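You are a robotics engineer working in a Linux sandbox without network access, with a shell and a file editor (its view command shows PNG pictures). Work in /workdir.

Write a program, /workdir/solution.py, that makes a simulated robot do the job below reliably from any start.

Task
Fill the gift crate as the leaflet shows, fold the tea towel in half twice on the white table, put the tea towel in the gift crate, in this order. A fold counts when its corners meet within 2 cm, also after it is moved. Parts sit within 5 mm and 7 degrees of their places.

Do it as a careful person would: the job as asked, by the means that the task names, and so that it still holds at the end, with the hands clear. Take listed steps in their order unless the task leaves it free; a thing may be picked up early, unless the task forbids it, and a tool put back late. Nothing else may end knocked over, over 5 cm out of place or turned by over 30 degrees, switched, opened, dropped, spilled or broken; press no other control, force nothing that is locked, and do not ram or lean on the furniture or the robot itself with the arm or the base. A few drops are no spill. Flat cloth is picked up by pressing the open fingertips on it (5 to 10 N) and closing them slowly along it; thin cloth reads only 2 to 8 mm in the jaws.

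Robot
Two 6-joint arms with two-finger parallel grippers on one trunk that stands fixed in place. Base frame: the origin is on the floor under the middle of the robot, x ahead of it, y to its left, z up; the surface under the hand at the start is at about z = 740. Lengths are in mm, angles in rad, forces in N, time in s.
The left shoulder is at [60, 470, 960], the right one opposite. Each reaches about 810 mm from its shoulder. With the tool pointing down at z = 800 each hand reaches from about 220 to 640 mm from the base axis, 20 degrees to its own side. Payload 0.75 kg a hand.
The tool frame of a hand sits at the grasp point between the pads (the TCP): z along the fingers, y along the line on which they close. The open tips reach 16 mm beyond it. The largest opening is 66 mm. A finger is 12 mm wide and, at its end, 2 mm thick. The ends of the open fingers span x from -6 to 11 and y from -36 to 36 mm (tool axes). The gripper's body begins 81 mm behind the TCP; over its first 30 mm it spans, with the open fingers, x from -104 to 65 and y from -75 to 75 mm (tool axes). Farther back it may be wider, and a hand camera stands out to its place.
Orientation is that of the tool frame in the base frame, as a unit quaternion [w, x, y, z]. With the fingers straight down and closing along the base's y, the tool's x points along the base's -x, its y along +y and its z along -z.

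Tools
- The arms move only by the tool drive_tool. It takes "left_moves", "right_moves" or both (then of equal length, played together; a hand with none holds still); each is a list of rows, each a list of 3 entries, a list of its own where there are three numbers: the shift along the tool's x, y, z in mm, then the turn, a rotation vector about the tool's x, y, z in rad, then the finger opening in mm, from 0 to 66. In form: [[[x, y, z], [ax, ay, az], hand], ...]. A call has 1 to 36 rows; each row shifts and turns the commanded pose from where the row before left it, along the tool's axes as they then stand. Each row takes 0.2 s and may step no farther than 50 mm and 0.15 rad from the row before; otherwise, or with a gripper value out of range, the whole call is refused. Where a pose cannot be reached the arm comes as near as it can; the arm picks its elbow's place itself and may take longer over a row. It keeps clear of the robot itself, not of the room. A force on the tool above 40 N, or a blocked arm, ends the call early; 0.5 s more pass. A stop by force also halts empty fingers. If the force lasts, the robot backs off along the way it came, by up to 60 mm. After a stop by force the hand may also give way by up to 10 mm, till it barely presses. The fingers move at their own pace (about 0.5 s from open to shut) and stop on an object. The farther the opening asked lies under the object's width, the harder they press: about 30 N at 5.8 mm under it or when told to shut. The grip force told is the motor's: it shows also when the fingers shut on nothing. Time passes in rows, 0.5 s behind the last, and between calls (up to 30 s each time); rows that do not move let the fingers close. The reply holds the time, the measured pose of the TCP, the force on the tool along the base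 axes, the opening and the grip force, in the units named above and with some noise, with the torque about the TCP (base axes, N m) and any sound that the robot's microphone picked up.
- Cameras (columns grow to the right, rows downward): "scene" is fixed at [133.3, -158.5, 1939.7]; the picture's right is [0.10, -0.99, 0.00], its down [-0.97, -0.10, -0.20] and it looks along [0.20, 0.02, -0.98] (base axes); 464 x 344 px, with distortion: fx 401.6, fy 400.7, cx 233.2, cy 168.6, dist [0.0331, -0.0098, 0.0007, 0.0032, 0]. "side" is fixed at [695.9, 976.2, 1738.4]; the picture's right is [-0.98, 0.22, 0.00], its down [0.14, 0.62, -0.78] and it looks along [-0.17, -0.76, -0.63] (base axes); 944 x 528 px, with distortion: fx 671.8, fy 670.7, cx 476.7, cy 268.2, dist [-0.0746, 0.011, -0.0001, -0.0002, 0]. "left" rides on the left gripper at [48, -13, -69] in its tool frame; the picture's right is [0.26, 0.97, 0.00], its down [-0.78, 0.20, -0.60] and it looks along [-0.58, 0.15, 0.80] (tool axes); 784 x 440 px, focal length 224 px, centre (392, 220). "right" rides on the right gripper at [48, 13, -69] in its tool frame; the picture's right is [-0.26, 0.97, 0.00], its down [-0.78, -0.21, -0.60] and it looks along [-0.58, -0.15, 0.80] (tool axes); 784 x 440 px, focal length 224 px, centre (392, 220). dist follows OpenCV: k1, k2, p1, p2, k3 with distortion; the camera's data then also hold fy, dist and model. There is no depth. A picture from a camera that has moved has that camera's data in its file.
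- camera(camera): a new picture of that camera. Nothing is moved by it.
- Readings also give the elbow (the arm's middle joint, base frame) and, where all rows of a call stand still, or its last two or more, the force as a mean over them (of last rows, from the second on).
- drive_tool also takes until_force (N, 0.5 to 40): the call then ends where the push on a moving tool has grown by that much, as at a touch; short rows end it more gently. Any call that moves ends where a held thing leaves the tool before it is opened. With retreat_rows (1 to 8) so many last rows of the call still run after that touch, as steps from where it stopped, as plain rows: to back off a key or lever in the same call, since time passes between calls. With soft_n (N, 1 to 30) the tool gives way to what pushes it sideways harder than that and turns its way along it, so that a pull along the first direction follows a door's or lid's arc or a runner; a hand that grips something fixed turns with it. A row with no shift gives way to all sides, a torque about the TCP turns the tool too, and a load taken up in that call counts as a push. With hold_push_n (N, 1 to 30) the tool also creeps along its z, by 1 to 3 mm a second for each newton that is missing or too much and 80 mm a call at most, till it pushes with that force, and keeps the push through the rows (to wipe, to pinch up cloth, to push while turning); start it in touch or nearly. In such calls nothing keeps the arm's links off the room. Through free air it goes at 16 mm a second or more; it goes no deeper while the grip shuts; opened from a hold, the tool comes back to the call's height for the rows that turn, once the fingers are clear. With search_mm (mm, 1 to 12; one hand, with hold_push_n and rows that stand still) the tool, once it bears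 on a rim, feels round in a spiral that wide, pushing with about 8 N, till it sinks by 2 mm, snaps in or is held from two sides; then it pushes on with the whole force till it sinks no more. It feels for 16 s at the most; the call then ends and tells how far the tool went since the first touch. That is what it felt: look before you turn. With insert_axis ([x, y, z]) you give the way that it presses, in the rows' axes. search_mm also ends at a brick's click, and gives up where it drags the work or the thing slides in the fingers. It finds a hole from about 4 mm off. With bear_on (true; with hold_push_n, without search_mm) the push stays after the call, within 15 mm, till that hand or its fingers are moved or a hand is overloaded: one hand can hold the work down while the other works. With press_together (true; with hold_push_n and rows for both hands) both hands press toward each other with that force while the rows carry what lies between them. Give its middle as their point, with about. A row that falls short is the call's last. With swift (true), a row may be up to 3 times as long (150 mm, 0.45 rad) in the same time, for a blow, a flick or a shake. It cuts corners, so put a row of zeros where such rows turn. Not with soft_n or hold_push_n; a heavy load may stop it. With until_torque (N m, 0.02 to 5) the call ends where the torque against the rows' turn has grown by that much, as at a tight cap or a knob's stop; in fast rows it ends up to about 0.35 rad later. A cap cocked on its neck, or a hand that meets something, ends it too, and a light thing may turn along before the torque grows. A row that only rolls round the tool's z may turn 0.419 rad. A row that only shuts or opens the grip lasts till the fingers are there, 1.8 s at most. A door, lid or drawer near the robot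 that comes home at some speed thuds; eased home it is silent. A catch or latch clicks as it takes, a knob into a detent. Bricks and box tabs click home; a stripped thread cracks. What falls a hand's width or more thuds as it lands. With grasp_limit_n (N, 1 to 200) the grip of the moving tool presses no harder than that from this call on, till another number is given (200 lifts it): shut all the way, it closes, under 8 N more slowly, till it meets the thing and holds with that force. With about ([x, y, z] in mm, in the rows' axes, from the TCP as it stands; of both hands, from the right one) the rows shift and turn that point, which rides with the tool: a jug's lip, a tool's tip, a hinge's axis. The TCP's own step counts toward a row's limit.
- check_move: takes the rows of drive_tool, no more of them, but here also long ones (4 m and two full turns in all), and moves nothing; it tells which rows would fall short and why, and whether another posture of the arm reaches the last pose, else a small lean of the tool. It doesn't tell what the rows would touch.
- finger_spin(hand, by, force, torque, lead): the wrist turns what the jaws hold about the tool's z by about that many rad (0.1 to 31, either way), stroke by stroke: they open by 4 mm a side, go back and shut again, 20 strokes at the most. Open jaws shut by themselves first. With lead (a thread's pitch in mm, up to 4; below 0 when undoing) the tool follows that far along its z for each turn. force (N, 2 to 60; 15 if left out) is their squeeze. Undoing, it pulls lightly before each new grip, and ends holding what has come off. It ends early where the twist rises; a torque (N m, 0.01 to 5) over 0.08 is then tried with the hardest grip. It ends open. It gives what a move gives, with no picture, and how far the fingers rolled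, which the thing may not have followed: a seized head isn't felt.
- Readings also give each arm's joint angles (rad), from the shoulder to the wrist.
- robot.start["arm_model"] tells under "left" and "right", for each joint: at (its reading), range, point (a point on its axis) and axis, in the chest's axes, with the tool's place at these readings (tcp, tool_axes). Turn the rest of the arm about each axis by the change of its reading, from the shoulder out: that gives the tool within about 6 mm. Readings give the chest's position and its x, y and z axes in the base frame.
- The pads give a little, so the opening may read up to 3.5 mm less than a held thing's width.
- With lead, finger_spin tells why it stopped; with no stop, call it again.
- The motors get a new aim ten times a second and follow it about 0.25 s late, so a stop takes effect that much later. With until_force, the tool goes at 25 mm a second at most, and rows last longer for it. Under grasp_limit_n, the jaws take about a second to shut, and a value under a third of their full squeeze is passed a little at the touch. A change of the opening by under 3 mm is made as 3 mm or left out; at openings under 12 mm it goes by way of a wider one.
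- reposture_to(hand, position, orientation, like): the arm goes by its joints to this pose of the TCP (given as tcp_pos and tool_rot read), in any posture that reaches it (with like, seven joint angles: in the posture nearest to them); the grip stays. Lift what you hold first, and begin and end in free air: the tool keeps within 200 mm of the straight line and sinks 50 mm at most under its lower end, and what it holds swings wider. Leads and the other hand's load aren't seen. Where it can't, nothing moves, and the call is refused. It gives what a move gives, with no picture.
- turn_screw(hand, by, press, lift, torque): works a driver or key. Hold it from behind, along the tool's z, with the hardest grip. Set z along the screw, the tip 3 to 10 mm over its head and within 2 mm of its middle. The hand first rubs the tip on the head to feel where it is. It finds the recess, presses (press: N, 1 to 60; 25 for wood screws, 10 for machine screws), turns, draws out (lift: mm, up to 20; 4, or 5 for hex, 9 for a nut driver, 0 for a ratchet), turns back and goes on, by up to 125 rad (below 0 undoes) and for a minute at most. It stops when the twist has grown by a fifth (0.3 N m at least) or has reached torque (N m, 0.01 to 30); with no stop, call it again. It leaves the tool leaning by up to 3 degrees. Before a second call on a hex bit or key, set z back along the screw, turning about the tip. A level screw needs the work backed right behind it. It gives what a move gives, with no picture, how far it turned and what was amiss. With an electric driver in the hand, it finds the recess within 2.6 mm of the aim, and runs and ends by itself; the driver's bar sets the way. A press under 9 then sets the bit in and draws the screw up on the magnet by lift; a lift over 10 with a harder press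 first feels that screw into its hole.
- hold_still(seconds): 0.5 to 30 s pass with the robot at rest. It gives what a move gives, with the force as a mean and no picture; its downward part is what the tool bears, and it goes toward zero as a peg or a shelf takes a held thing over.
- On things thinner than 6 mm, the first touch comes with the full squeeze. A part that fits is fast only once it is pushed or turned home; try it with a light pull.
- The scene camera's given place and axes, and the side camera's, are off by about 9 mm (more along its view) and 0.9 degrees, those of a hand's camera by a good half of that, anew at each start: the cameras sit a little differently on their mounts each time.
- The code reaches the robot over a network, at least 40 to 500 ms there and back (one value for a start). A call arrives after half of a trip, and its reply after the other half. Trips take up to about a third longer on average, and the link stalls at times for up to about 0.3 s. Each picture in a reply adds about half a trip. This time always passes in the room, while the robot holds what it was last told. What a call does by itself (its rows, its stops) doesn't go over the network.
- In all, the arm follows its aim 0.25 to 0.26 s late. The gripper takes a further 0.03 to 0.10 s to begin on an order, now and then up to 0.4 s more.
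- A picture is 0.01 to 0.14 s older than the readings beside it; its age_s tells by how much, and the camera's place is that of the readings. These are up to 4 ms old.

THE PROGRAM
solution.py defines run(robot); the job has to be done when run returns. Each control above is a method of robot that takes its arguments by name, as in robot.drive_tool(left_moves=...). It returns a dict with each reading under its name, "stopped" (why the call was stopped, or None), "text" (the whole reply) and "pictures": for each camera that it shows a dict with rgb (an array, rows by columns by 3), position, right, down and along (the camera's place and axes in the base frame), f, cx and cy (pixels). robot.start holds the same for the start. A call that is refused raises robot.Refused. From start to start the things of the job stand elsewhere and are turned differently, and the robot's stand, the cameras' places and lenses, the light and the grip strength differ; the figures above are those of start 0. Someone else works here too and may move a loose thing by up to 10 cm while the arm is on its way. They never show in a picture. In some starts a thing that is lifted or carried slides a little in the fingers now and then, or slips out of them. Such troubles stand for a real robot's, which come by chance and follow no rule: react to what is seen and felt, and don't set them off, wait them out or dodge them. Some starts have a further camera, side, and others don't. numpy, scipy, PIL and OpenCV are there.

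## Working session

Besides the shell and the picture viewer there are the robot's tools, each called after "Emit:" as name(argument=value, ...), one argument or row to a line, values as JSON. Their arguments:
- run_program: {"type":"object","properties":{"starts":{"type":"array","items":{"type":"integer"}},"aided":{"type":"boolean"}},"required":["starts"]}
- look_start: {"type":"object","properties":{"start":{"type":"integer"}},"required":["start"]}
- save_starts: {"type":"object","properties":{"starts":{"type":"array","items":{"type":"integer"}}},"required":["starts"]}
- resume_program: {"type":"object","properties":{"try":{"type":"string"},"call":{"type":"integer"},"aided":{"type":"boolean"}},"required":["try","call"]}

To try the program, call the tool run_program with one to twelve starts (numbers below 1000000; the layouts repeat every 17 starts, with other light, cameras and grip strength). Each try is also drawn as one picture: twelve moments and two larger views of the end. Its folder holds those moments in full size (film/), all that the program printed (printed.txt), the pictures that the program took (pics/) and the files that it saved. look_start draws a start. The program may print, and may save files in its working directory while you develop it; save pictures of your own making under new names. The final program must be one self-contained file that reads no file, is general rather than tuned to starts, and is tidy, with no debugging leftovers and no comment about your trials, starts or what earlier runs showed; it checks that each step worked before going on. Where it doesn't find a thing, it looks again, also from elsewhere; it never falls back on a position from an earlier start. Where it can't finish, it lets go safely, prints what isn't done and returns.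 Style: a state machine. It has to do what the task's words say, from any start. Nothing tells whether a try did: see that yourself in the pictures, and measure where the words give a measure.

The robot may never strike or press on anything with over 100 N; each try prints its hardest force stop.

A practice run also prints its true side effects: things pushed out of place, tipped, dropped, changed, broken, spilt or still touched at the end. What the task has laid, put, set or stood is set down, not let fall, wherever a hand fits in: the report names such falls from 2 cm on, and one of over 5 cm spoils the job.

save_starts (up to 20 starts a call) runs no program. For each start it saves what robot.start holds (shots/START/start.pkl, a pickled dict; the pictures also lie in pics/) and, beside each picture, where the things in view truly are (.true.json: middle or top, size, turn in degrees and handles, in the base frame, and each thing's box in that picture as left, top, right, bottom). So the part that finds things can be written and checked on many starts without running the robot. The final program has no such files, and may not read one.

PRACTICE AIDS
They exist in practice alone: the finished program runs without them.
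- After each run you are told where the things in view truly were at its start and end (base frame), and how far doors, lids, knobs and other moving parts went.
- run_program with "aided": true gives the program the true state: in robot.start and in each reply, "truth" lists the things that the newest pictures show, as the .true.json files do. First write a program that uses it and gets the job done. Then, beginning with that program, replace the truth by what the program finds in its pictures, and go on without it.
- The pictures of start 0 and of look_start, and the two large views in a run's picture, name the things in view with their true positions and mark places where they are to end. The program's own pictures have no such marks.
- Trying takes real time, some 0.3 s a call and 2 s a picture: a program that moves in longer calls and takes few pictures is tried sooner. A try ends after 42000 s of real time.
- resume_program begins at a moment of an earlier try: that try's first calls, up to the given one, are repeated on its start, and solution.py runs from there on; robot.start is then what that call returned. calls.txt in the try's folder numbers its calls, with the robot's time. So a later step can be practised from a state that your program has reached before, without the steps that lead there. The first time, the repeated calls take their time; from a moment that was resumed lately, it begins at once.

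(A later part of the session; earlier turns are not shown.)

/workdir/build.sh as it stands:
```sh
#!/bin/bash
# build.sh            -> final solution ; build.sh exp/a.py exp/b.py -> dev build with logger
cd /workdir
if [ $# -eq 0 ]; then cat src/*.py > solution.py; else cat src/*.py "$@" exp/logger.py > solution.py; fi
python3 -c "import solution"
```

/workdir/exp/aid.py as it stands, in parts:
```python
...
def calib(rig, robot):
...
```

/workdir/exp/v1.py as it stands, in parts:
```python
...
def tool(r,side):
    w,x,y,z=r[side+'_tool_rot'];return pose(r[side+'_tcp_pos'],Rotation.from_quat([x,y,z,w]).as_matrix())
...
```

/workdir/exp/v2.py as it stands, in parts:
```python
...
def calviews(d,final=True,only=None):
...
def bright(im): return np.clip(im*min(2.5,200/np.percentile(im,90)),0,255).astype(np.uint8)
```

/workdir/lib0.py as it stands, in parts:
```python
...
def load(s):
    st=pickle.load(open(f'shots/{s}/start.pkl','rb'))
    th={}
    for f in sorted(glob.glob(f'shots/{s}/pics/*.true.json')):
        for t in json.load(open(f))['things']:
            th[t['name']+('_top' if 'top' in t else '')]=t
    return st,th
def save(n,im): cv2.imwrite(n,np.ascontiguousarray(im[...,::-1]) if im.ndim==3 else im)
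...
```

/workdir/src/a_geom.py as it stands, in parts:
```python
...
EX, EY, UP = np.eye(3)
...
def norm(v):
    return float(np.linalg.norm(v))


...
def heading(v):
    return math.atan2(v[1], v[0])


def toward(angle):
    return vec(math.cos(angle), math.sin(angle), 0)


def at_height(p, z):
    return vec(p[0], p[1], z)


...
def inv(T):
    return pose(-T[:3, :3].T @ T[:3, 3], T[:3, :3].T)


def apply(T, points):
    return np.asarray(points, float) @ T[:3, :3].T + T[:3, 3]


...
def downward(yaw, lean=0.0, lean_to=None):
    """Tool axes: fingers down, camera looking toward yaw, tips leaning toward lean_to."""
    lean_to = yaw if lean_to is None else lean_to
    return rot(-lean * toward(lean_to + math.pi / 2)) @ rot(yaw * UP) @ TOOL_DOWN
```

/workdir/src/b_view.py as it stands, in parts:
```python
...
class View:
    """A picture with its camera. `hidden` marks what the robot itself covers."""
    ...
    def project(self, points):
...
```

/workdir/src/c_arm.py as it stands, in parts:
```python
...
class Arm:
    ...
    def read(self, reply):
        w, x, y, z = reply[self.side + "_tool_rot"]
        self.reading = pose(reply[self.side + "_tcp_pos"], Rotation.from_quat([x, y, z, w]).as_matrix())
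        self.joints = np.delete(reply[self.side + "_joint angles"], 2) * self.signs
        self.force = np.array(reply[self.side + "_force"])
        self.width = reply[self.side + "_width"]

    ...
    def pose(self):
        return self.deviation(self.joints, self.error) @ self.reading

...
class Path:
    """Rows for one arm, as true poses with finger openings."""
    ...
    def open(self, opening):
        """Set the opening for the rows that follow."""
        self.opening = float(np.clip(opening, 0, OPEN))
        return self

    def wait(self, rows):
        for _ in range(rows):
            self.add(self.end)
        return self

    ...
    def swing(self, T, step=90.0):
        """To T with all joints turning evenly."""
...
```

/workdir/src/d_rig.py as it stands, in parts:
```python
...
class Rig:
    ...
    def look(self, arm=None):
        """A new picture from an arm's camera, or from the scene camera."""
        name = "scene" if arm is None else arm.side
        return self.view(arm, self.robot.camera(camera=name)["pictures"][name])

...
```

```bash
cd /workdir && cat src/c_arm.py src/d_rig.py src/e_models.py
```

```text
# --------------------------------------------------------------------------
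# The arms: kinematics, shape, and the error between reading and true pose
# --------------------------------------------------------------------------

TABLE = 740.0
OPEN = 66.0
TIP = vec(3, 0, 16)  # middle of the fingertips in the tool frame
FLANGE = np.array([[0.0, 0, 1], [0, 1, 0], [-1, 0, 0]])

# One finger in the tool frame, y counted from its pad: straight edges and convex parts.
FINGER_EDGES = [((-2.1, 0.33, 14.7), (-23.6, 6.3, -44.7)), ((7.0, 0.1, 17.95), (-0.2, 0.0, 17.7)),
                ((14.9, 14.75, -12.0), (8.9, 2.35, 17.2)), ((8.0, 2.2, -21.9), (11.3, 4.2, -39.6)),
                ((11.5, 5.9, -50.95), (2.0, 6.2, -50.75))]
FINGER_PARTS = [
    [(9, 0, 18), (-1, 0, 18), (9, 2, 18), (19, 4, -37), (20, 26, -37), (-26, 7, -50), (-26, 26, -50)],
    [(x, y, z) for x, z in ((20, -36), (28, -44), (30, -50), (19, -70), (-26, -50), (-26, -70)) for y in (5, 27)]]
# The rest of the hand as boxes in the tool frame.
HAND_BOXES = [((-32, -75, -111), (42, 75, -81)), ((-104, -26, -135), (-32, 26, -81)),
              ((38, -22, -95), (65, 22, -66)), ((-35, -42, -225), (35, 42, -111))]

# Joint zeros, place and tilt of the arm's foot, and the camera's seat: how far each may be off.
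ARM_SPREAD = np.r_[vec(0.8, 0.7, 0.7, 2.5, 1.8, 2.5) * DEG, 7, 7, 7, vec(0.15, 0.15) * DEG,
                   3.5, 3.5, 3.5, vec(0.35, 0.35, 0.35) * DEG]


class Arm:
    def __init__(self, side, start):
        model = start["arm_model"][side]
        self.side = side
        self.outward = 1 if side == "left" else -1
        self.signs = vec(-self.outward, 1, 1, -self.outward, 1, -self.outward)
        points = np.array(model["point"])
        self.shoulder = points[1] + start["chest position"]
        self.upper, self.fore = norm(points[3] - points[1]), norm(points[5] - points[3])
        self.hand = norm(model["tcp"] - points[5])
        self.limits = np.delete(np.array(model["range"]), 2, 0)
        at = np.delete(model["at"], 2) * self.signs
        elbow = points[3] - points[1]
        self.crook = math.atan2(elbow @ toward(at[0]), elbow[2]) - at[1]
        self.error = np.zeros(len(ARM_SPREAD))
        self.read(start)
        self.seat = inv(self.reading) @ camera_pose(start["pictures"][side])
        self.command, self.trim, self.opening = self.reading, np.zeros(6), self.width

    def read(self, reply):
        w, x, y, z = reply[self.side + "_tool_rot"]
        self.reading = pose(reply[self.side + "_tcp_pos"], Rotation.from_quat([x, y, z, w]).as_matrix())
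        self.joints = np.delete(reply[self.side + "_joint angles"], 2) * self.signs
        self.force = np.array(reply[self.side + "_force"])
        self.width = reply[self.side + "_width"]

    def links(self, q):
        """Elbow, wrist and tool pose for joint angles."""
        R = rot(q[0] * UP)
        elbow = self.shoulder + R @ rot((q[1] + self.crook) * EY)[:, 2] * self.upper
        R = R @ rot((q[1] + q[2] - math.pi / 2) * EY)
        wrist = elbow + R[:, 0] * self.fore
        R = R @ rot(q[3] * EX) @ rot(q[4] * EY)
        return elbow, wrist, pose(wrist + R[:, 0] * self.hand, R @ rot(q[5] * EX) @ FLANGE)

    def solve(self, T, slack=12.0, margin=0.12):
        """Joint angles for a tool pose, or None where it is out of easy reach."""
        w = T[:3, 3] - T[:3, 2] * self.hand - self.shoulder
        d = norm(w)
        if not 130 < d < self.upper + self.fore - slack:
            return None
        rise = math.asin(w[2] / d)
        lift = rise + math.acos((self.upper ** 2 + d * d - self.fore ** 2) / (2 * self.upper * d))
        pitch = math.acos((self.fore ** 2 + d * d - self.upper ** 2) / (2 * self.fore * d)) - rise
        M = (rot(heading(w) * UP) @ rot(pitch * EY)).T @ T[:3, :3] @ FLANGE.T
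        q = vec(heading(w), math.pi / 2 - lift - self.crook, pitch + lift + self.crook,
                math.atan2(M[1, 0], -M[2, 0]), math.acos(min(1, M[0, 0])), math.atan2(M[0, 1], M[0, 2]))
        inside = np.all((q > self.limits[:, 0] + margin) & (q < self.limits[:, 1] - margin))
        return q if inside and q[4] > 2 * margin else None

    def deviation(self, q, error):
        """The motion that takes the pose read at these joint angles to the true one."""
        foot = pose(self.shoulder) @ twist(np.r_[error[6:11], 0]) @ pose(-self.shoulder)
        return foot @ self.links(q + error[:6])[2] @ inv(self.links(q)[2])

    def deviation_at(self, reading):
        q = self.solve(reading, 0.01, -1)
        return self.deviation(self.joints if q is None else q, self.error)

    def true(self, reading):
        return self.deviation_at(reading) @ reading

    def aim(self, T):
        """What must be read for the tool to be truly at T."""
        reading = T
        for _ in range(3):
            reading = inv(self.deviation_at(reading)) @ T
        return reading

    @property
    def pose(self):
        return self.deviation(self.joints, self.error) @ self.reading

    @property
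    def goal(self):
        """The true pose that the arm was last sent to."""
        return self.true(nudged(self.command, -self.trim))

    @property
    def camera(self):
        return nudged(self.seat, self.error[11:])

    def parts(self):
        """Convex parts of the whole arm as it stands."""
        elbow, wrist, _ = self.links(self.joints)
        cube = box_corners((-36,) * 3, (36,) * 3)
        local = fingers(FINGER_PARTS, self.width) + [box_corners(*box) for box in HAND_BOXES]
        T = self.pose
        return [apply(T, part) for part in local] + [np.vstack([elbow + cube, end + cube])
                                                     for end in (wrist, self.shoulder)]


def fingers(shapes, width):
    """Shapes of one finger, placed for both fingers at an opening."""
    return [(np.array(shape) + EY * width / 2) * (1, side, 1) for side in (-1, 1) for shape in shapes]


class Path:
    """Rows for one arm, as true poses with finger openings."""

    def __init__(self, arm):
        self.arm, self.rows = arm, []
        self.end, self.opening, self.trim = arm.goal, arm.opening, arm.trim

    def add(self, T):
        self.end = T
        self.rows.append((nudged(self.arm.aim(T), self.trim), self.opening))
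        return self

    def open(self, opening):
        """Set the opening for the rows that follow."""
        self.opening = float(np.clip(opening, 0, OPEN))
        return self

    def wait(self, rows):
        for _ in range(rows):
            self.add(self.end)
        return self

    def line(self, T, step=40.0, rows=None):
        """Straight to T, at most `step` mm a row."""
        first, way = self.end, gap(self.end, T)
        rows = max(rows or 1, math.ceil(max(norm(way[:3]) / step, norm(way[3:]) / min(0.13, step / 150))))
        for i in range(rows):
            self.add(nudged(first, way * (i + 1) / rows))
        return self

    def by(self, d, step=40.0):
        return self.line(shifted(self.end, d), step)

    def swing(self, T, step=90.0):
        """To T with all joints turning evenly."""
        arm = self.arm
        first = arm.aim(self.end)
        q0, q1 = arm.solve(first, 0.01, -1), arm.solve(arm.aim(T), 0.01, -1)
        if q1 is None:
            return self.line(T)
        q0 = arm.joints if q0 is None else q0
        track = [arm.links(q0 + (q1 - q0) * s)[2] for s in np.linspace(0, 1, 9)]
        effort = max(max(norm(g[:3]), 300 * norm(g[3:])) for g in map(gap, track, track[1:]))
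        rows = math.ceil(8 * effort / step + 0.01)
        for s in np.arange(1, rows + 1) / rows:
            self.rows.append((nudged(arm.links(q0 + (q1 - q0) * s)[2], self.trim * (1 - s)), self.opening))
        self.end, self.trim = T, np.zeros(6)
        return self


# --------------------------------------------------------------------------
# Calibration while working: every sighting of a standing thing ties the cameras together
# --------------------------------------------------------------------------

SCENE_SPREAD = np.r_[6, 6, 10, vec(0.6, 0.6, 0.6) * DEG]
SIGHTING_NOISE = np.r_[0.6, 0.6, 0.6, vec(0.15, 0.15, 0.15) * DEG]


class Unknown:
    def __init__(self, size):
        self.error = np.zeros(size)


class Landmark(Unknown):
    """A thing that stands level and still."""

    def __init__(self, place, yaw):
        super().__init__(3)
        self.first = pose(place, rot(yaw * UP))

    def placed(self, error):
        return nudged(self.first, vec(error[0], error[1], 0, 0, 0, error[2]))

    @property
    def pose(self):
        return self.placed(self.error)


class Survey:
    """Least squares over the `error` of all that is registered."""

    def __init__(self):
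        self.slots, self.spread, self.facts = {}, np.zeros(0), []

    def register(self, owner, spread):
        self.slots[owner] = np.arange(len(spread)) + len(self.spread)
        self.spread = np.r_[self.spread, spread]
        return owner

    def landmark(self, T, z=TABLE):
        return self.register(Landmark(at_height(T[:3, 3], z), heading(T[:3, 0])), (60, 60, 0.3))

    def add(self, owners, residual):
        """Add a fact: residual(*errors of the owners) should be zero, with unit variance."""
        self.facts.append({"owners": owners, "residual": residual, "at": None})
        for _ in range(3):
            self.solve()

    def linearise(self, fact, index, x):
        cuts = np.cumsum([len(owner.error) for owner in fact["owners"]])[:-1]
        values = [fact["residual"](*np.split(y * self.spread[index], cuts))
                  for y in np.vstack([x, x + 1e-3 * np.eye(len(x))])]
        fact.update(at=x, value=values[0], slope=(np.array(values[1:]) - values[0]).T / 1e-3)

    def solve(self):
        x = np.concatenate([owner.error for owner in self.slots]) / self.spread
        normal, pull = np.eye(len(x)), -x
        for fact in self.facts:
            index = np.concatenate([self.slots[owner] for owner in fact["owners"]])
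            fresh = fact["at"] is None
            if fresh or abs(x[index] - fact["at"]).max() > 0.4:
                self.linearise(fact, index, x[index])
            miss = fact["value"] + fact["slope"] @ (x[index] - fact["at"])
            weight = 0.1 if fresh else 1 / (1 + miss @ miss / 25)
            normal[np.ix_(index, index)] += weight * fact["slope"].T @ fact["slope"]
            pull[index] -= weight * fact["slope"].T @ miss
        x = (x + np.linalg.solve(normal, pull)) * self.spread
        for owner, index in self.slots.items():
            owner.error = x[index]


def whitener(info, vague, noise):
    """The matrix that scales a miss to unit variance."""
    covariance = np.linalg.inv(info + np.diag(vague ** -2.0)) + np.diag(noise ** 2)
    return np.linalg.inv(np.linalg.cholesky(covariance))


# --------------------------------------------------------------------------
# The robot: moving and looking in true coordinates
# --------------------------------------------------------------------------

class Rig:
    def __init__(self, robot):
        self.robot = robot
        self.survey = Survey()
        self.left, self.right = self.arms = [Arm(side, robot.start) for side in ("left", "right")]
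        self.scene = self.survey.register(Unknown(6), SCENE_SPREAD)
        for arm in self.arms:
            self.survey.register(arm, ARM_SPREAD)
            self.anchor(arm)
            self.seat_camera(self.view(arm, robot.start["pictures"][arm.side]), 1.0)

    def anchor(self, arm):
        """The fingertips lie within some millimetres of where they are read."""
        q, tip = arm.joints, arm.reading[:3, 3]
        self.survey.add([arm], lambda error: (apply(arm.deviation(q, error), tip) - tip) / 5)

    def seat_camera(self, view, scale=0.3):
        """Learn from the fingers in a picture how the hand's camera sits."""
        arm = view.arm
        seat = arm.camera
        outline = np.concatenate([pieces(a, b, 5) for a, b in FINGER_EDGES])
        one, other = fingers([outline], arm.width)
        edges = np.concatenate([one, other[:, ::-1]])
        fit = EdgeFit(View(view.picture, seat), lambda x: apply(seat @ inv(nudged(seat, x)), edges),
                      LIGHTER, ARM_SPREAD[11:] * scale, contrast=0.1)
        if fit.share > 0.5:
            found = nudged(seat, fit.x)
            scaled = whitener(3 * fit.info, 10 * ARM_SPREAD[11:], 0.03 * ARM_SPREAD[11:])
            self.survey.add([arm], lambda error: scaled @ gap(found, nudged(arm.seat, error[11:])))

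    def view(self, arm, picture):
        view = View(picture)
        told = view.T
        view.arm, view.picture = arm, picture
        if arm is None:
            view.owner, view.placed = self.scene, lambda error: nudged(told, error)
        else:
            q, reading = arm.joints, told @ inv(arm.seat)
            view.owner = arm
            view.placed = lambda error: arm.deviation(q, error) @ reading @ nudged(arm.seat, error[11:])
            arm.reading = reading
        view.T = view.placed(view.owner.error)
        for other in self.arms:
            for part in other.parts()[:4 if other is arm else None]:
                if other is arm or ((part - view.eye) @ view.T[:3, 2]).min() > 5:
                    view.hide(part, 1 if arm is None else 3)
        return view

    def look(self, arm=None):
        """A new picture from an arm's camera, or from the scene camera."""
        name = "scene" if arm is None else arm.side
        return self.view(arm, self.robot.camera(camera=name)["pictures"][name])

    def sighted(self, view, mark, fit):
        """Tell the survey that a rigid fit in this view shows the landmark."""
        scaled = whitener(fit.info, np.r_[50, 50, 50, 0.3, 0.3, 0.3], SIGHTING_NOISE)
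        before, after = pose(-fit.pivot) @ view.T, inv(fit.pose) @ pose(fit.pivot)

        def residual(camera_error, mark_error):
            return scaled @ gap(np.eye(4), before @ inv(view.placed(camera_error)) @ mark.placed(mark_error) @ after)
        self.survey.add([view.owner, mark], residual)
        corrected = view.placed(view.owner.error)
        fit.pose, view.T = corrected @ inv(view.T) @ fit.pose, corrected

    def run(self, *paths, **options):
        """Play paths together. Returns why they were stopped, or None."""
        paths = [path for path in paths if path.rows]
        total = max((len(path.rows) for path in paths), default=0)
        for first in range(0, total, 36):
            moves, swift = {}, False
            for path in paths:
                arm, rows = path.arm, []
                for i in range(first, min(first + 36, total)):
                    T, opening = path.rows[min(i, len(path.rows) - 1)]
                    step = inv(arm.command) @ T
                    shift, turn = step[:3, 3], rotvec(step[:3, :3])
                    swift |= norm(shift) > 49.9 or norm(turn) > 0.149
                    rows.append([np.round(shift, 4).tolist(), np.round(turn, 6).tolist(), opening])
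                    arm.command, arm.opening = T, opening
                moves[arm.side + "_moves"], arm.trim = rows, path.trim
            reply = self.robot.drive_tool(**moves, **options, **({"swift": True} if swift else {}))
            for arm in self.arms:
                arm.read(reply)
            for path in paths:
                lag = gap(path.arm.command, path.arm.reading)
                if reply["stopped"] or "hold_push_n" in options or norm(lag[:3]) > 40 or norm(lag[3:]) > 0.12:
                    path.arm.command, path.arm.trim = path.arm.reading, np.zeros(6)
            if reply["stopped"]:
                return reply["stopped"]
        return None

    def settle(self, *arms, within=1.5, tries=2):
        """Make up for sag and friction until the arms stand at their goals."""
        for attempt in range(tries):
            paths = []
            for arm in arms:
                miss = gap(arm.pose, arm.goal)
                if norm(miss[:3]) > within or norm(miss[3:]) > within / 120:
                    path = Path(arm)
                    path.trim = arm.trim + miss * (0.9 if attempt == 0 else 0.7)
                    paths.append(path.wait(1))
            self.run(*paths)


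# --------------------------------------------------------------------------
# The things of the job: their shapes, and finding them exactly in a picture
# --------------------------------------------------------------------------

def rectangle(lo, hi, z):
    """The four sides of a level rectangle, anticlockwise."""
    c = [(lo[0], lo[1], z), (hi[0], lo[1], z), (hi[0], hi[1], z), (lo[0], hi[1], z)]
    return list(zip(c, c[1:] + c[:1]))


class Shape:
    """Edges of a rigid thing with their tones, and the boxes that can cover them."""

    def __init__(self):
        self.edges, self.tones, self.boxes = np.zeros((0, 2, 3)), np.zeros((0, 3)), []

    def add(self, edges, tone):
        self.edges = np.concatenate([self.edges, edges])
        self.tones = np.vstack([self.tones, np.tile(tone, (len(edges), 1))])

    def lines(self, lines, length, tone):
        for a, b in lines:
            self.add(pieces(a, b, length), tone)

    def fit(self, view, guess, shift, turn, pivot=None):
        """Fit the pose in all six ways; `shift` and `turn` are its spread about the pivot."""
        pivot = guess[:3, 3] if pivot is None else pivot

        def placed(x):
            return pose(pivot) @ twist(x) @ pose(-pivot) @ guess

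        def seen(x):
            return ~behind_boxes(apply(inv(placed(x)), view.eye), self.edges.mean(1), self.boxes)
        spread = np.r_[np.ones(3) * shift, np.ones(3) * turn]
        fit = EdgeFit(view, lambda x: apply(placed(x), self.edges), self.tones, spread, seen)
        fit.pose, fit.pivot = placed(fit.x), pivot
        return fit


# The crate's frame lies on the table under its middle, with y toward the jars' bays.
CRATE_OUTER, CRATE_INNER, CRATE_RIM, CRATE_FLOOR = 133.0, 125.0, 40.0, 6.0
SLOT_Y, SOCKET_TOP = 68.0, 34.0
SOCKETS = {"dipper": vec(-108, 115.5, SOCKET_TOP), "spoon": vec(-108, 86.5, SOCKET_TOP)}
BAYS = {"red": vec(-67.75, 99, CRATE_FLOOR), "purple": vec(-13.25, 99, CRATE_FLOOR),
        "yellow": vec(41.25, 99, CRATE_FLOOR), "green": vec(96.2, 99, CRATE_FLOOR)}


def crate_shape():
    shape, o, i = Shape(), CRATE_OUTER, CRATE_INNER
    shape.lines(rectangle((-o, -o), (o, o), CRATE_RIM), 22, ANY)
    shape.lines(rectangle((-o, -o), (o, o), 1), 44, ANY)
    shape.lines(rectangle((-i, -i), (i, i), CRATE_RIM), 21, DARKER)
    shape.boxes = [((-o, -o, 0), (o, -i, CRATE_RIM)), ((-o, i, 0), (o, o, CRATE_RIM)),
                   ((-o, -o, 0), (-i, o, CRATE_RIM)), ((i, -o, 0), (o, o, CRATE_RIM))]
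    shape.walls = len(shape.edges)
    for x in -95 + 54.5 * np.arange(4):
        shape.boxes.append(((x - 1.6, 75, 0), (x + 1.6, i, 28)))
        shape.lines(rectangle(*shape.boxes[-1], 28)[1::2], 17, LIGHTER)
    for x in (-i, i - 7):
        for y in (SLOT_Y - 8.5, SLOT_Y + 3.5):
            shape.boxes.append(((x, y, 0), (x + 7, y + 5, 38)))
            shape.lines(rectangle(*shape.boxes[-1], 38), 10, LIGHTER)
    for top in SOCKETS.values():
        shape.add(arc(top, 9, 10), LIGHTER)
        shape.add(arc(top - UP, 4.1, 6), DARKER)
    return shape


CRATE = crate_shape()
```

```bash
cd /workdir && cat exp/logger.py exp/aid.py exp/v2.py exp/e3.py lib0.py show.py
```

```text
import pickle as _pk, time as _time
np.set_printoptions(precision=2, suppress=True, linewidth=200)
class _Log:
    def __init__(s, robot):
        s._r = robot; s.start = robot.start; s.Refused = robot.Refused; s.n = 0
        s.f = open('log.pkl', 'wb'); s.t0 = _time.time(); s.truth = {}; s.now = 0
        import os; os.makedirs('im', exist_ok=True)
        s._put('start', {}, robot.start)
    def _put(s, name, kw, r):
        d = dict(r); d['pictures'] = {}
        s.now = r.get('time_s', s.now)
        for t in r.get('truth') or []: s.truth[t['name'] + ('_top' if 'top' in t else '')] = t
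        for c, p in (r.get('pictures') or {}).items():
            fn = 'im/%03d_%s.png' % (s.n, c); cv2.imwrite(fn, np.ascontiguousarray(p['rgb'][..., ::-1]))
            d['pictures'][c] = dict(p, rgb=fn)
        _pk.dump((s.n, name, kw, d, _time.time() - s.t0), s.f); s.f.flush()
    def __getattr__(s, name):
        def call(**kw):
            r = getattr(s._r, name)(**kw); s.n += 1; s._put(name, kw, r); return r
        return call
_run = run
def run(robot):
    global LOG
    LOG = _Log(robot); print('began', _time.strftime('%H:%M:%S'))
    try: _run(LOG)
    finally: print('ended', _time.strftime('%H:%M:%S'), 'real', round(_time.time() - LOG.t0), 'cpu', round(_time.process_time()), 'sim', LOG.now)
_dbg = None
def dbg(*a):
    global _dbg
    if _dbg is None: _dbg = open('dbg.txt', 'w')
    print('[%d %.0fs]' % (LOG.n, LOG.now), *[round(float(x), 2) if isinstance(x, (float, np.floating)) else x for x in a], file=_dbg, flush=True)
_views = []
_look = Rig.look
def _look2(self, arm=None):
    v = _look(self, arm); v.n = LOG.n
    _views.append((LOG.n, v.placed, v.owner, v.T.copy(), np.packbits(v.hidden > 0), None if arm is None else arm.pose)); return v
Rig.look = _look2
_run2 = run
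def run(robot):
    try: _run2(robot)
    finally: _pk.dump({n: (pl(o.error), T, h, P) for n, pl, o, T, h, P in _views}, open('views.pkl', 'wb'))

def g6(g): return np.r_[g[:3], g[3:] / DEG].round(1)
def calib(rig, robot):
    c = robot.truth['gift crate']; C = pose(at_height(c['centre'], 740), rot(c['yaw'] * DEG * UP))
    mark = rig.survey.landmark(C)
    rig.survey.add([mark], lambda e: e / vec(.4, .4, .005))
    for k, (dy, lean, z) in enumerate([(0, 0.2, 960), (0.7, 0.5, 930), (-0.7, 0.0, 950)]):
        ps = []
        for a in rig.arms:
            if a is rig.right:
                y = heading(C[:3, 3] - a.shoulder); T = pose(at_height(C[:3, 3] - toward(y + dy) * (60 + lean * 150), z), downward(y + dy, lean))
            else:
                T = pose((400 - 100 * dy, 160, z), downward(-1.5 + dy * .7, lean * .6))
            ps.append(Path(a).swing(T))
        rig.run(*ps)
        for a in rig.arms:
            v = rig.look(a); rig.seat_camera(v)
            f = CRATE.fit(v, mark.pose, 7, .06 if k == 0 else .03, a.pose[:3, 3]); dbg(a.side, f.count, f.share, g6(f.x))
            if f.share > .7: rig.sighted(v, mark, f)
    return mark
def corners(robot): return np.array(robot.truth['tea towel']['own_corners'])
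def tips(p, R): return pose(np.array(p, float) - R @ TIP, R)
import sys; sys.path.insert(0,"/workdir")
from lib0 import *
for _f in sorted(glob.glob('src/*.py')): exec(compile(open(_f).read(),_f,'exec'))
exec('def tool'+open('exp/v1.py').read().split('def tool')[1])
def g6(g): return np.r_[g[:3], g[3:] / DEG].round(1)
def calviews(d,final=True,only=None):
    "dict n -> calibrated View (with .cam .tool .truth .read)"
    C=pickle.load(open(f'runs/{d}/views.pkl','rb'));out={};th={}
    for n,name,kw,r,t in runlog(d):
        if 'left_tcp_pos' in r:last=r
        for t in r.get('truth') or []: th[t['name']+('_top' if 'top' in t else '')]=t
        if n in C and (only is None or n in only):
            (c,p),=r['pictures'].items();p=dict(p,rgb=rd(f'runs/{d}/'+p['rgb']));v=View(p,C[n][0 if final else 1]);v.picture=p
            v.hidden=np.unpackbits(C[n][2])[:v.hidden.size].reshape(v.hidden.shape)*255;v.cam=c;v.arm=None if c=='scene' else c;v.tool=C[n][3];v.truth=dict(th);v.read=last;v.n=n;out[n]=v
    return out
def tpose(t,z=740): return pose(at_height(t['centre'],z),rot(t['yaw']*DEG*UP))
def bright(im): return np.clip(im*min(2.5,200/np.percentile(im,90)),0,255).astype(np.uint8)

def run(robot):
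    rig = Rig(robot); L, R = rig.arms
    rig.run(*[Path(a).swing(pose((270, a.outward * 720, 1000), downward(-a.outward * 0.3))) for a in rig.arms])
    rig.look()
    rig.run(Path(L).swing(pose((370, 330, 980), downward(0.0, -0.1))), Path(R).swing(pose((400, -330, 1000), downward(0.2))))
    rig.look(L); rig.look(R)
    mark = calib(rig, robot)
    th = robot.truth
    d = th['crate divider']; c = np.array(d['centre']); y = wrap(d['yaw'] * DEG, math.pi)
    rig.run(Path(L).swing(tips(c - toward(y) * 100 + 80 * UP, downward(y, 0.4))), Path(R).swing(pose((500, -100, 950), downward(0.5, 0.15))))
    rig.look(L); rig.look(R)
    for k, (u, j) in enumerate((('jam spoon', 'maple syrup jar'), ('syrup dipper', 'rhubarb sauce jar'))):
        c = np.array(th[u]['centre']); y = heading(c - L.shoulder); p = np.array(th[j]['centre']); y2 = heading(p - R.shoulder)
        rig.run(Path(L).swing(tips(at_height(c, 865) - toward(y) * 45, downward(y, 0.6))), Path(R).swing(tips(at_height(p, 840) - toward(y2) * 25, downward(y2, 0.5))))
        rig.look(L); rig.look(R)
import pickle, json, glob, numpy as np, cv2
def load(s):
    st=pickle.load(open(f'shots/{s}/start.pkl','rb'))
    th={}
    for f in sorted(glob.glob(f'shots/{s}/pics/*.true.json')):
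        for t in json.load(open(f))['things']:
            th[t['name']+('_top' if 'top' in t else '')]=t
    return st,th
def save(n,im): cv2.imwrite(n,np.ascontiguousarray(im[...,::-1]) if im.ndim==3 else im)
def grid(ims,nc):
    h=max(i.shape[0] for i in ims);w=max(i.shape[1] for i in ims)
    nr=(len(ims)+nc-1)//nc
    o=np.zeros((h*nr,w*nc,3),np.uint8)
    for k,i in enumerate(ims):
        if i.ndim==2: i=np.dstack([i]*3)
        o[k//nc*h:k//nc*h+i.shape[0],k%nc*w:k%nc*w+i.shape[1]]=i
    return o
def runlog(d):
    out=[]
    with open(f'runs/{d}/log.pkl','rb') as f:
        while True:
            try: out.append(pickle.load(f))
            except EOFError: break
    return out
def views(d):
    "pictures with the last readings: list of (n, cam, pic, readings)"
    out=[];last=None
    for n,name,kw,r,t in runlog(d):
        if 'left_tcp_pos' in r: last=r
        for c,p in r['pictures'].items():
            out.append((n,c,dict(p,rgb=cv2.imread(f'runs/{d}/'+p['rgb'])[...,::-1].copy()),last))
    return out
def rd(f): return cv2.imread(f)[...,::-1].copy()
def up(im,k): return cv2.resize(np.ascontiguousarray(im),None,fx=k,fy=k,interpolation=cv2.INTER_CUBIC if k>1 else cv2.INTER_AREA)
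np.set_printoptions(precision=2, suppress=True, linewidth=200)
"show.py run ncols scale pat1 pat2 ... : grid of logged pictures"
import sys;from lib0 import *
run,nc,k=sys.argv[1],int(sys.argv[2]),float(sys.argv[3]);ims=[]
for p in sys.argv[4:]:
    if '_start' in p: run=p;continue
    fs=sorted(glob.glob(f'runs/{run}/im/*.png'))
    a,_,c=p.partition(':');lo,_,hi=a.partition('-');hi=hi or lo
    for f in fs:
        n=f.split('/')[-1]
        if int(lo)<=int(n.split('_')[0])<=int(hi) and c in n:
            im=rd(f);im=np.clip(im*min(2,200/np.percentile(im,90)),0,255).astype(np.uint8);im=up(im,k*440/im.shape[0]);cv2.putText(im,n[:-4],(3,15),0,.5,(255,255,0),1);ims.append(im)
save('tmp/a.png',grid(ims,nc))
```

```bash
cd /workdir && sed -i 's/self.reading, np.zeros(6), self.width$/self.reading, np.zeros(6), min(self.width, OPEN)/' src/c_arm.py && cat exp/v1.py && ls runs/005_start20/im && cat runs/005_start2[03]/dbg.txt && python3 show.py 005_start20 2 0.9 2-5 16-40
```

```text
import sys; sys.path.insert(0,"/workdir")
from lib0 import *
exec(open('src/a_geom.py').read()+open('src/b_view.py').read())
def tool(r,side):
    w,x,y,z=r[side+'_tool_rot'];return pose(r[side+'_tcp_pos'],Rotation.from_quat([x,y,z,w]).as_matrix())
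def draw(v,E,k=1,col=(0,255,0),im=None,ok=None):
    im=up(v.rgb.astype(np.uint8),k) if im is None else im
    for i,(a,b) in enumerate(v.project(E)):
        c=col if ok is None or ok[i] else (255,0,0)
        cv2.line(im,tuple((((a+.5)*k-.5)*16).astype(int)),tuple((((b+.5)*k-.5)*16).astype(int)),c,1,cv2.LINE_AA,4)
    return im
000_left.png
000_right.png
000_scene.png
000_side.png
002_scene.png
004_left.png
005_right.png
007_left.png
008_right.png
010_left.png
011_right.png
013_left.png
014_right.png
016_left.png
017_right.png
019_left.png
020_right.png
022_left.png
023_right.png
[7 7s] left 170 0.76 [-0.6 -2.3 -1.9 -0.6  0.8  3.1]
[8 7s] right 137 0.95 [ 0.9 -2.3 -4.4 -3.9  0.7  4.3]
[10 9s] left 108 0.7 [-0.3 -0.5 -0.9  0.1 -0.2  0. ]
[11 9s] right 148 0.95 [ 1.6  0.6  0.5 -0.1 -0.2 -0. ]
[13 12s] left 158 0.73 [-1.8 -0.4 -1.2 -0.2  0.   0. ]
[14 12s] right 132 0.96 [-0.5  0.   0.5  0.1  0.1 -0. ]
[7 6s] left 162 0.68 [ 2.3 -4.4 -0.1  0.9 -0.6  1.9]
[8 6s] right 93 0.94 [-1.  -0.3 -1.6  3.8 -0.5 -3.3]
[10 8s] left 138 0.62 [ 4.5 -5.4  0.3  0.5 -0.4  1.3]
[11 8s] right 125 0.9 [ 0.6 -0.8 -1.4  0.2 -0.2  0.2]
[13 10s] left 39 0.64 [ 1.8 -2.8  3.   1.2 -0.1  2.4]
[14 10s] right 127 0.97 [-0.9  0.7  0.1 -0.   0.1  0. ]
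```

View /workdir/tmp/a.png

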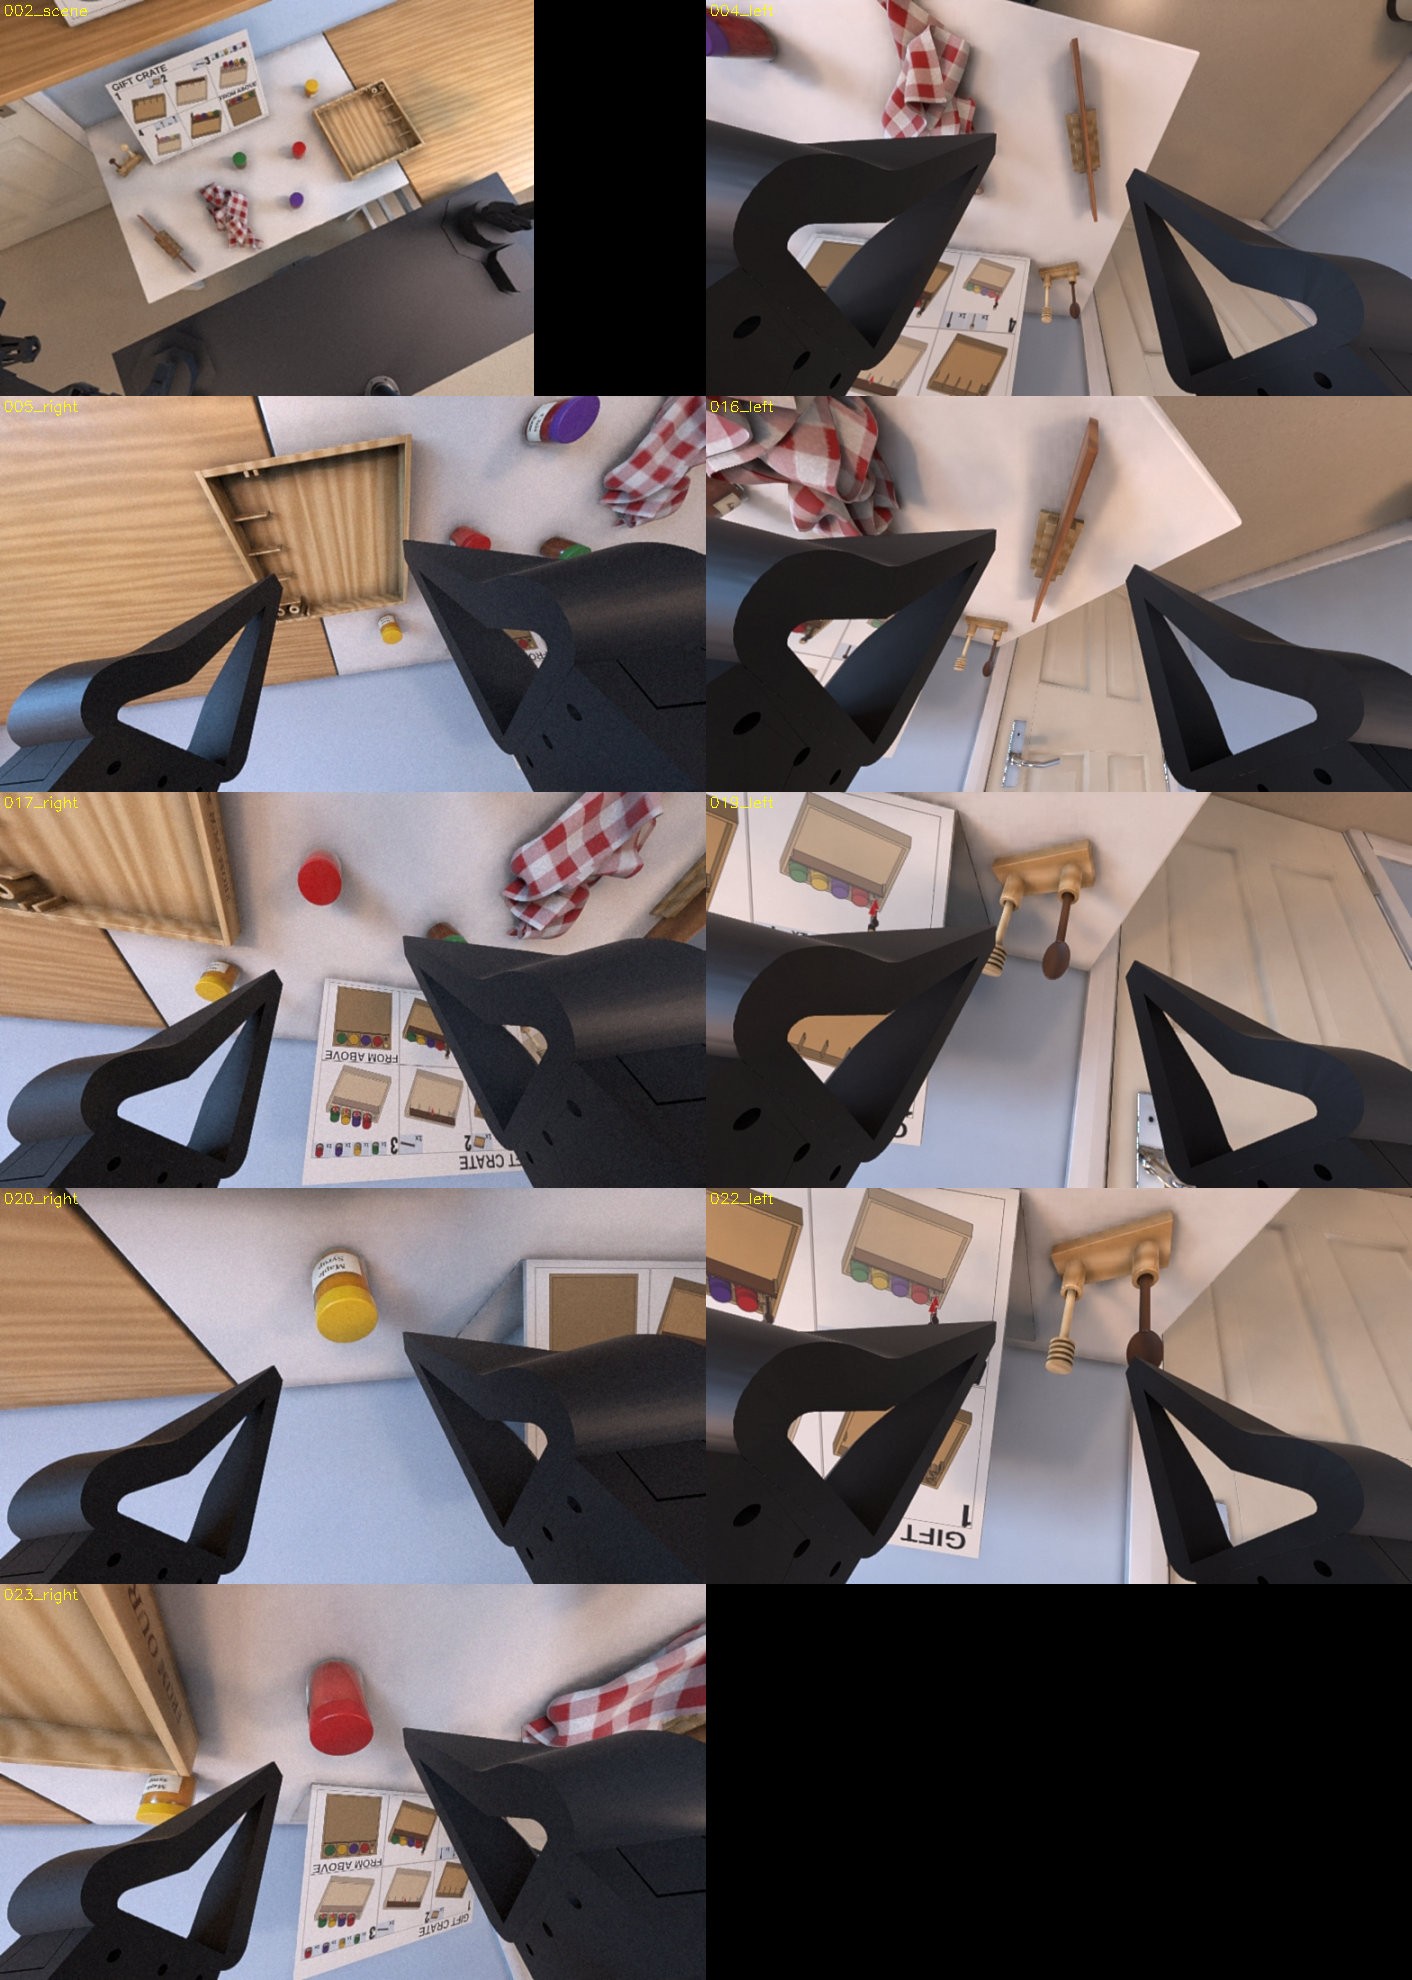

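```bash
cd /workdir && cat > tmp/m1.py <<'E'
exec(open('exp/v2.py').read())
V=calviews('005_start20')
for k,t in V[22].truth.items(): print(k,{a:b for a,b in t.items() if a not in('name','box','own_corners')})
def rect(v,o,u,w,ur,wr,k):
    a,b=np.meshgrid(np.arange(ur[0],ur[1],1/k),np.arange(wr[1],wr[0],-1/k))
    P=o+a[...,None]*u+b[...,None]*w
    px=v.project(P).astype(np.float32)
    im=bright(cv2.remap(v.rgb,px,None,cv2.INTER_CUBIC))
    for x in range(int(np.ceil(ur[0]/10))*10,ur[1],10): im[::6,int((x-ur[0])*k)]=(0,255,0) if x else (0,0,255)
    for y in range(int(np.ceil(wr[0]/10+.01))*10,wr[1],10): im[int((wr[1]-y)*k),::6]=(0,255,0); cv2.putText(im,str(y),(0,int((wr[1]-y)*k)),0,.35,(0,0,0))
    return im
ims=[]
for d in ['005_start20','005_start26']:
  V=calviews(d)
  for n,name in ((19,'jam spoon'),(22,'syrup dipper'),(20,'maple syrup jar')):
    v=V[n];c=at_height(v.truth[name]['centre'],740);u=toward(heading(c-v.eye)-np.pi/2)
    ims.append(rect(v,c,u,UP,(-20,20) if n!=20 else (-30,30),(-15,125),5))
save('tmp/a.png',np.hstack(ims))
E
python3 tmp/m1.py
```

```text
gift crate {'centre': [482.0, -356.0, 760.0], 'size': [266.0, 266.0, 40.0], 'yaw': -179.0, 'tilt': 0, 'foot_top_z': [740.0, 780.0]}
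crate divider {'centre': [405.0, 380.0, 767.0], 'size': [248.0, 6.0, 42.0], 'yaw': -158.0, 'tilt': 0, 'foot_top_z': [746.0, 788.0]}
rhubarb sauce jar {'centre': [506.0, -117.0, 768.0], 'size': [45.0, 45.0, 57.0], 'yaw': 51.0, 'tilt': 0, 'foot_top_z': [740.0, 797.0]}
chia jam jar {'centre': [358.0, -37.0, 768.0], 'size': [45.0, 45.0, 57.0], 'yaw': -5.0, 'tilt': 0, 'foot_top_z': [740.0, 797.0]}
maple syrup jar {'centre': [689.0, -253.0, 768.0], 'size': [45.0, 45.0, 57.0], 'yaw': -65.0, 'tilt': 0, 'foot_top_z': [740.0, 797.0]}
chutney jar {'centre': [554.0, 69.0, 768.0], 'size': [45.0, 45.0, 57.0], 'yaw': 144.0, 'tilt': 0, 'foot_top_z': [740.0, 797.0]}
jam spoon {'centre': [693.0, 426.0, 804.0], 'size': [21.0, 7.0, 104.0], 'yaw': -64.0, 'tilt': 0, 'foot_top_z': [752.0, 856.0]}
syrup dipper {'centre': [717.0, 376.0, 800.0], 'size': [19.0, 19.0, 97.0], 'yaw': -64.0, 'tilt': 0, 'foot_top_z': [752.0, 849.0]}
tea towel {'centre': [418.0, 170.0, 759.0], 'corners': [[313.0, 211.0, 755.0], [290.0, 106.0, 741.0], [481.0, 121.0, 743.0], [521.0, 230.0, 744.0]], 'top_z': 801.0, 'lies_open': 0.19}
white table_top {'top': [580.0, 50.0, 740.0], 'size': [890.0, 620.0], 'yaw': 90.0}
gift crate_top {'top': [482.0, -325.0, 746.0], 'size': [246.0, 186.0], 'yaw': 1.0}
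slotted block {'centre': [405.0, 380.0, 749.0], 'size': [44.0, 90.0, 18.0], 'yaw': -68.0, 'tilt': 0, 'foot_top_z': [740.0, 758.0]}
spoon holder {'centre': [705.0, 401.0, 760.0], 'size': [90.0, 36.0, 40.0], 'yaw': -64.0, 'tilt': 0, 'foot_top_z': [740.0, 780.0]}
gift crate leaflet {'centre': [768.0, 121.0, 873.0], 'size': [420.0, 193.0, 265.0], 'yaw': -90.0, 'tilt': 0, 'foot_top_z': [740.0, 1005.0]}
door lever {'centre': [922.0, 661.0, 1021.0], 'handles': [[844.0, 692.0, 1022.0]], 'moves': 'turns', 'axis': [-1.0, 0.0, 0.0], 'pivot': [902.0, 622.0, 1020.0], 'now': -0.0, 'shut_open': [0.0, 40.0]}
```

View /workdir/tmp/a.png

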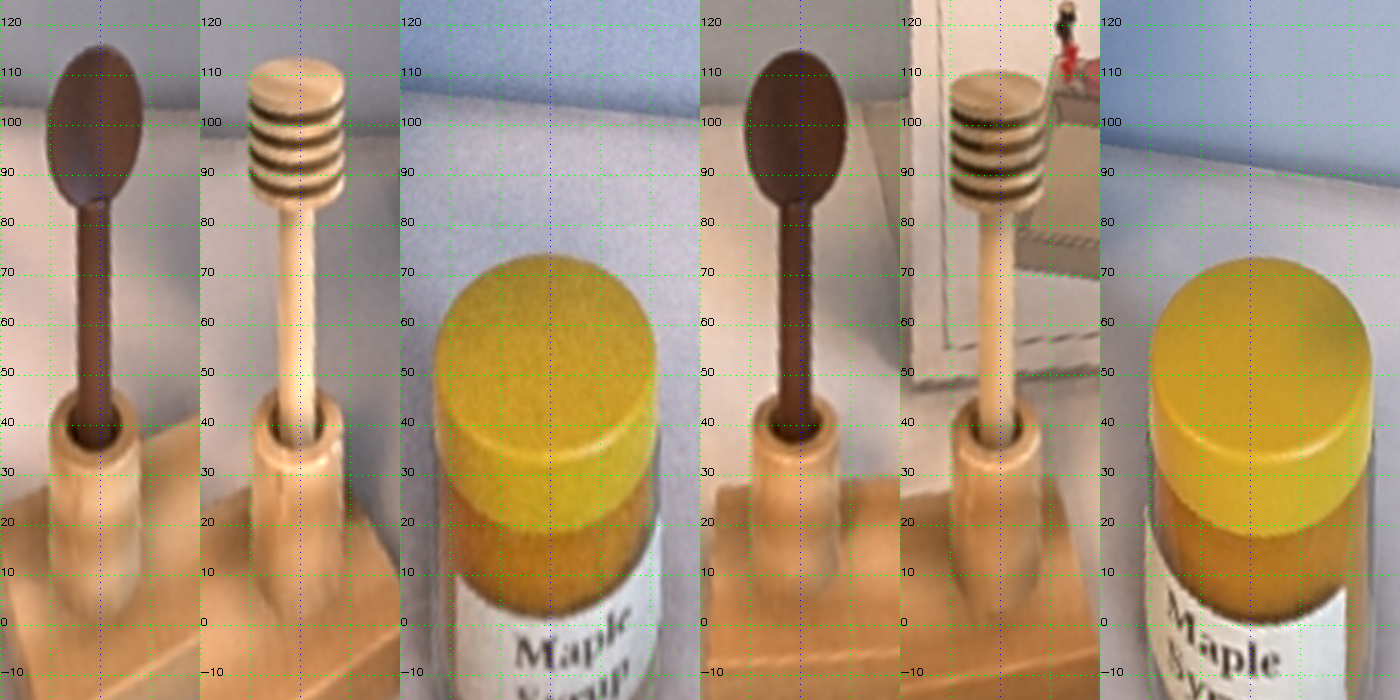

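```bash
cd /workdir
cat > tmp/m2.py <<'E'
exec(open('exp/v2.py').read())
ims=[]
for d in ['005_start20','005_start26','005_start31','005_start34']:
  V=calviews(d)
  for n in (7,10,13):
    v=V[n];T=V[n+1].tool
    p=v.project(apply(T,[(0,0,-100)]))[0]; dist=norm(T[:3,3]-v.eye)
    print(d,n,p,dist,apply(inv(T),v.eye))
st,th=load(0)
for s in range(20):
  st,th=load(s)
  for c in ('side','scene','right','left'):
    if c not in st['pictures']: continue
    v=View(st['pictures'][c])
    for a in ('left','right'):
      if a==c: continue
      T=tool(st,a);p=v.project(apply(T,[(0,0,-100)]))[0];e=apply(inv(T),v.eye)
      if 0<p[0]<v.rgb.shape[1] and 0<p[1]<v.rgb.shape[0] and c!='scene': print(s,c,a,p.round(),e.round(),round(v.focal[0]/norm(e),2))
E
python3 tmp/m2.py
```

```text
005_start20 7 [290.61 485.39] 596.5141550523123 [-149.72  576.3   -35.86]
005_start20 10 [164.69 394.18] 683.7319851769262 [-445.55  480.2   195.91]
005_start20 13 [418.65 552.12] 546.7619332640734 [185.05 510.05 -67.46]
005_start26 7 [241.4  454.46] 618.9858257519742 [-226.8   575.65  -18.19]
005_start26 10 [138.8  388.66] 695.409607303637 [-494.27  436.59  220.63]
005_start26 13 [372.99 551.61] 565.2342180101784 [109.3  549.96 -71.3 ]
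005_start31 7 [275.97 508.76] 585.2289173196916 [-222.43  541.17  -12.17]
005_start31 10 [129.05 399.66] 666.2831062704247 [-479.15  406.47  221.66]
005_start31 13 [376.25 568.05] 535.5489059130068 [102.48 522.54 -57.07]
005_start34 7 [229.2  480.05] 693.629809377063 [-30.53 690.96 -52.57]
005_start34 10 [ 91.87 403.01] 775.1220959082247 [-414.75  630.64  176.31]
005_start34 13 [399.65 565.88] 658.4864205900542 [364.24 544.83 -63.97]
0 side left [544. 208.] [-333.  973. -771.] 0.52
0 side right [520.  85.] [-399. 1335. -728.] 0.43
1 side left [312. 146.] [ 134. -612. -703.] 0.71
1 side right [487. 288.] [ 231. -352. -727.] 0.8
2 side left [537. 159.] [ 101.  625. -608.] 0.58
2 side right [541.  63.] [ 154.  889. -621.] 0.46
3 side left [567. 129.] [ 127.  768. -410.] 0.54
3 side right [580.  92.] [ 150. 1061. -467.] 0.41
4 side left [500. 162.] [  99.  629. -664.] 0.54
4 side right [475.  91.] [ 202.  908. -754.] 0.41
5 side left [368. 145.] [ 383. -643. -725.] 0.64
5 side right [605. 303.] [ 448. -258. -748.] 0.74
6 side left [512. 160.] [ 196.  671. -530.] 0.51
6 side right [558. 104.] [ 166.  915. -549.] 0.42
7 side left [318. 111.] [ 288. -635. -764.] 0.65
7 side right [479. 262.] [ 309. -333. -788.] 0.74
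8 side left [486. 202.] [  526.  1203. -1030.] 0.4
8 side right [525. 126.] [  532.  1483. -1008.] 0.36
9 side left [470. 138.] [ 192.  721. -522.] 0.56
9 side right [506.  56.] [ 201. 1075. -546.] 0.42
10 side left [575. 136.] [-167.  704. -545.] 0.53
10 side right [536.  53.] [-137. 1006. -561.] 0.42
11 side left [274. 434.] [ 387.  139. -714.] 0.68
11 side right [573.  88.] [ 389. 1065. -708.] 0.42
12 side left [547. 183.] [-249. 1010. -831.] 0.5
12 side right [491.  57.] [-205. 1404. -787.] 0.41
13 side left [248. 398.] [  636.    98. -1056.] 0.54
13 side right [598. 111.] [  678.  1111. -1098.] 0.39
14 side left [538. 101.] [ 137.  810. -373.] 0.62
14 side right [515.  23.] [ 245. 1152. -357.] 0.45
15 side left [447. 169.] [ 337. 1075. -600.] 0.53
15 side right [507. 105.] [ 288. 1428. -625.] 0.42
16 side left [445. 129.] [  -17. -1282.  -720.] 0.46
16 side right [440. 177.] [  -10. -1045.  -666.] 0.54
17 side left [258. 440.] [ 415.   68. -798.] 0.59
17 side right [576.  61.] [ 388. 1037. -720.] 0.41
18 side left [536. 158.] [-415. 1073. -717.] 0.5
18 side right [473. 118.] [-379. 1331. -783.] 0.42
19 side left [324. 143.] [  251. -1279.  -664.] 0.46
19 side right [354. 163.] [ 249. -987. -553.] 0.58
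```

```bash
cd /workdir && cat > exp/e4.py <<'E'

def run(robot):
    rig = Rig(robot); L, R = rig.arms
    mark = calib(rig, robot)
    for k, (y, w) in enumerate(((0.4, 66), (0.4 + math.pi / 2, 66), (0.4 + math.pi / 2, 7), (0.4 - math.pi / 2, 20))):
        rig.run(Path(L).swing(pose((330, 70, 1060), downward(0.4 - math.pi / 2, 1.25))), Path(R).open(w).swing(pose((420, -140, 890), downward(y))).wait(2))
        rig.look(L); rig.look(R)
E
./build.sh exp/aid.py exp/e4.py
```

```text
(no output)
```

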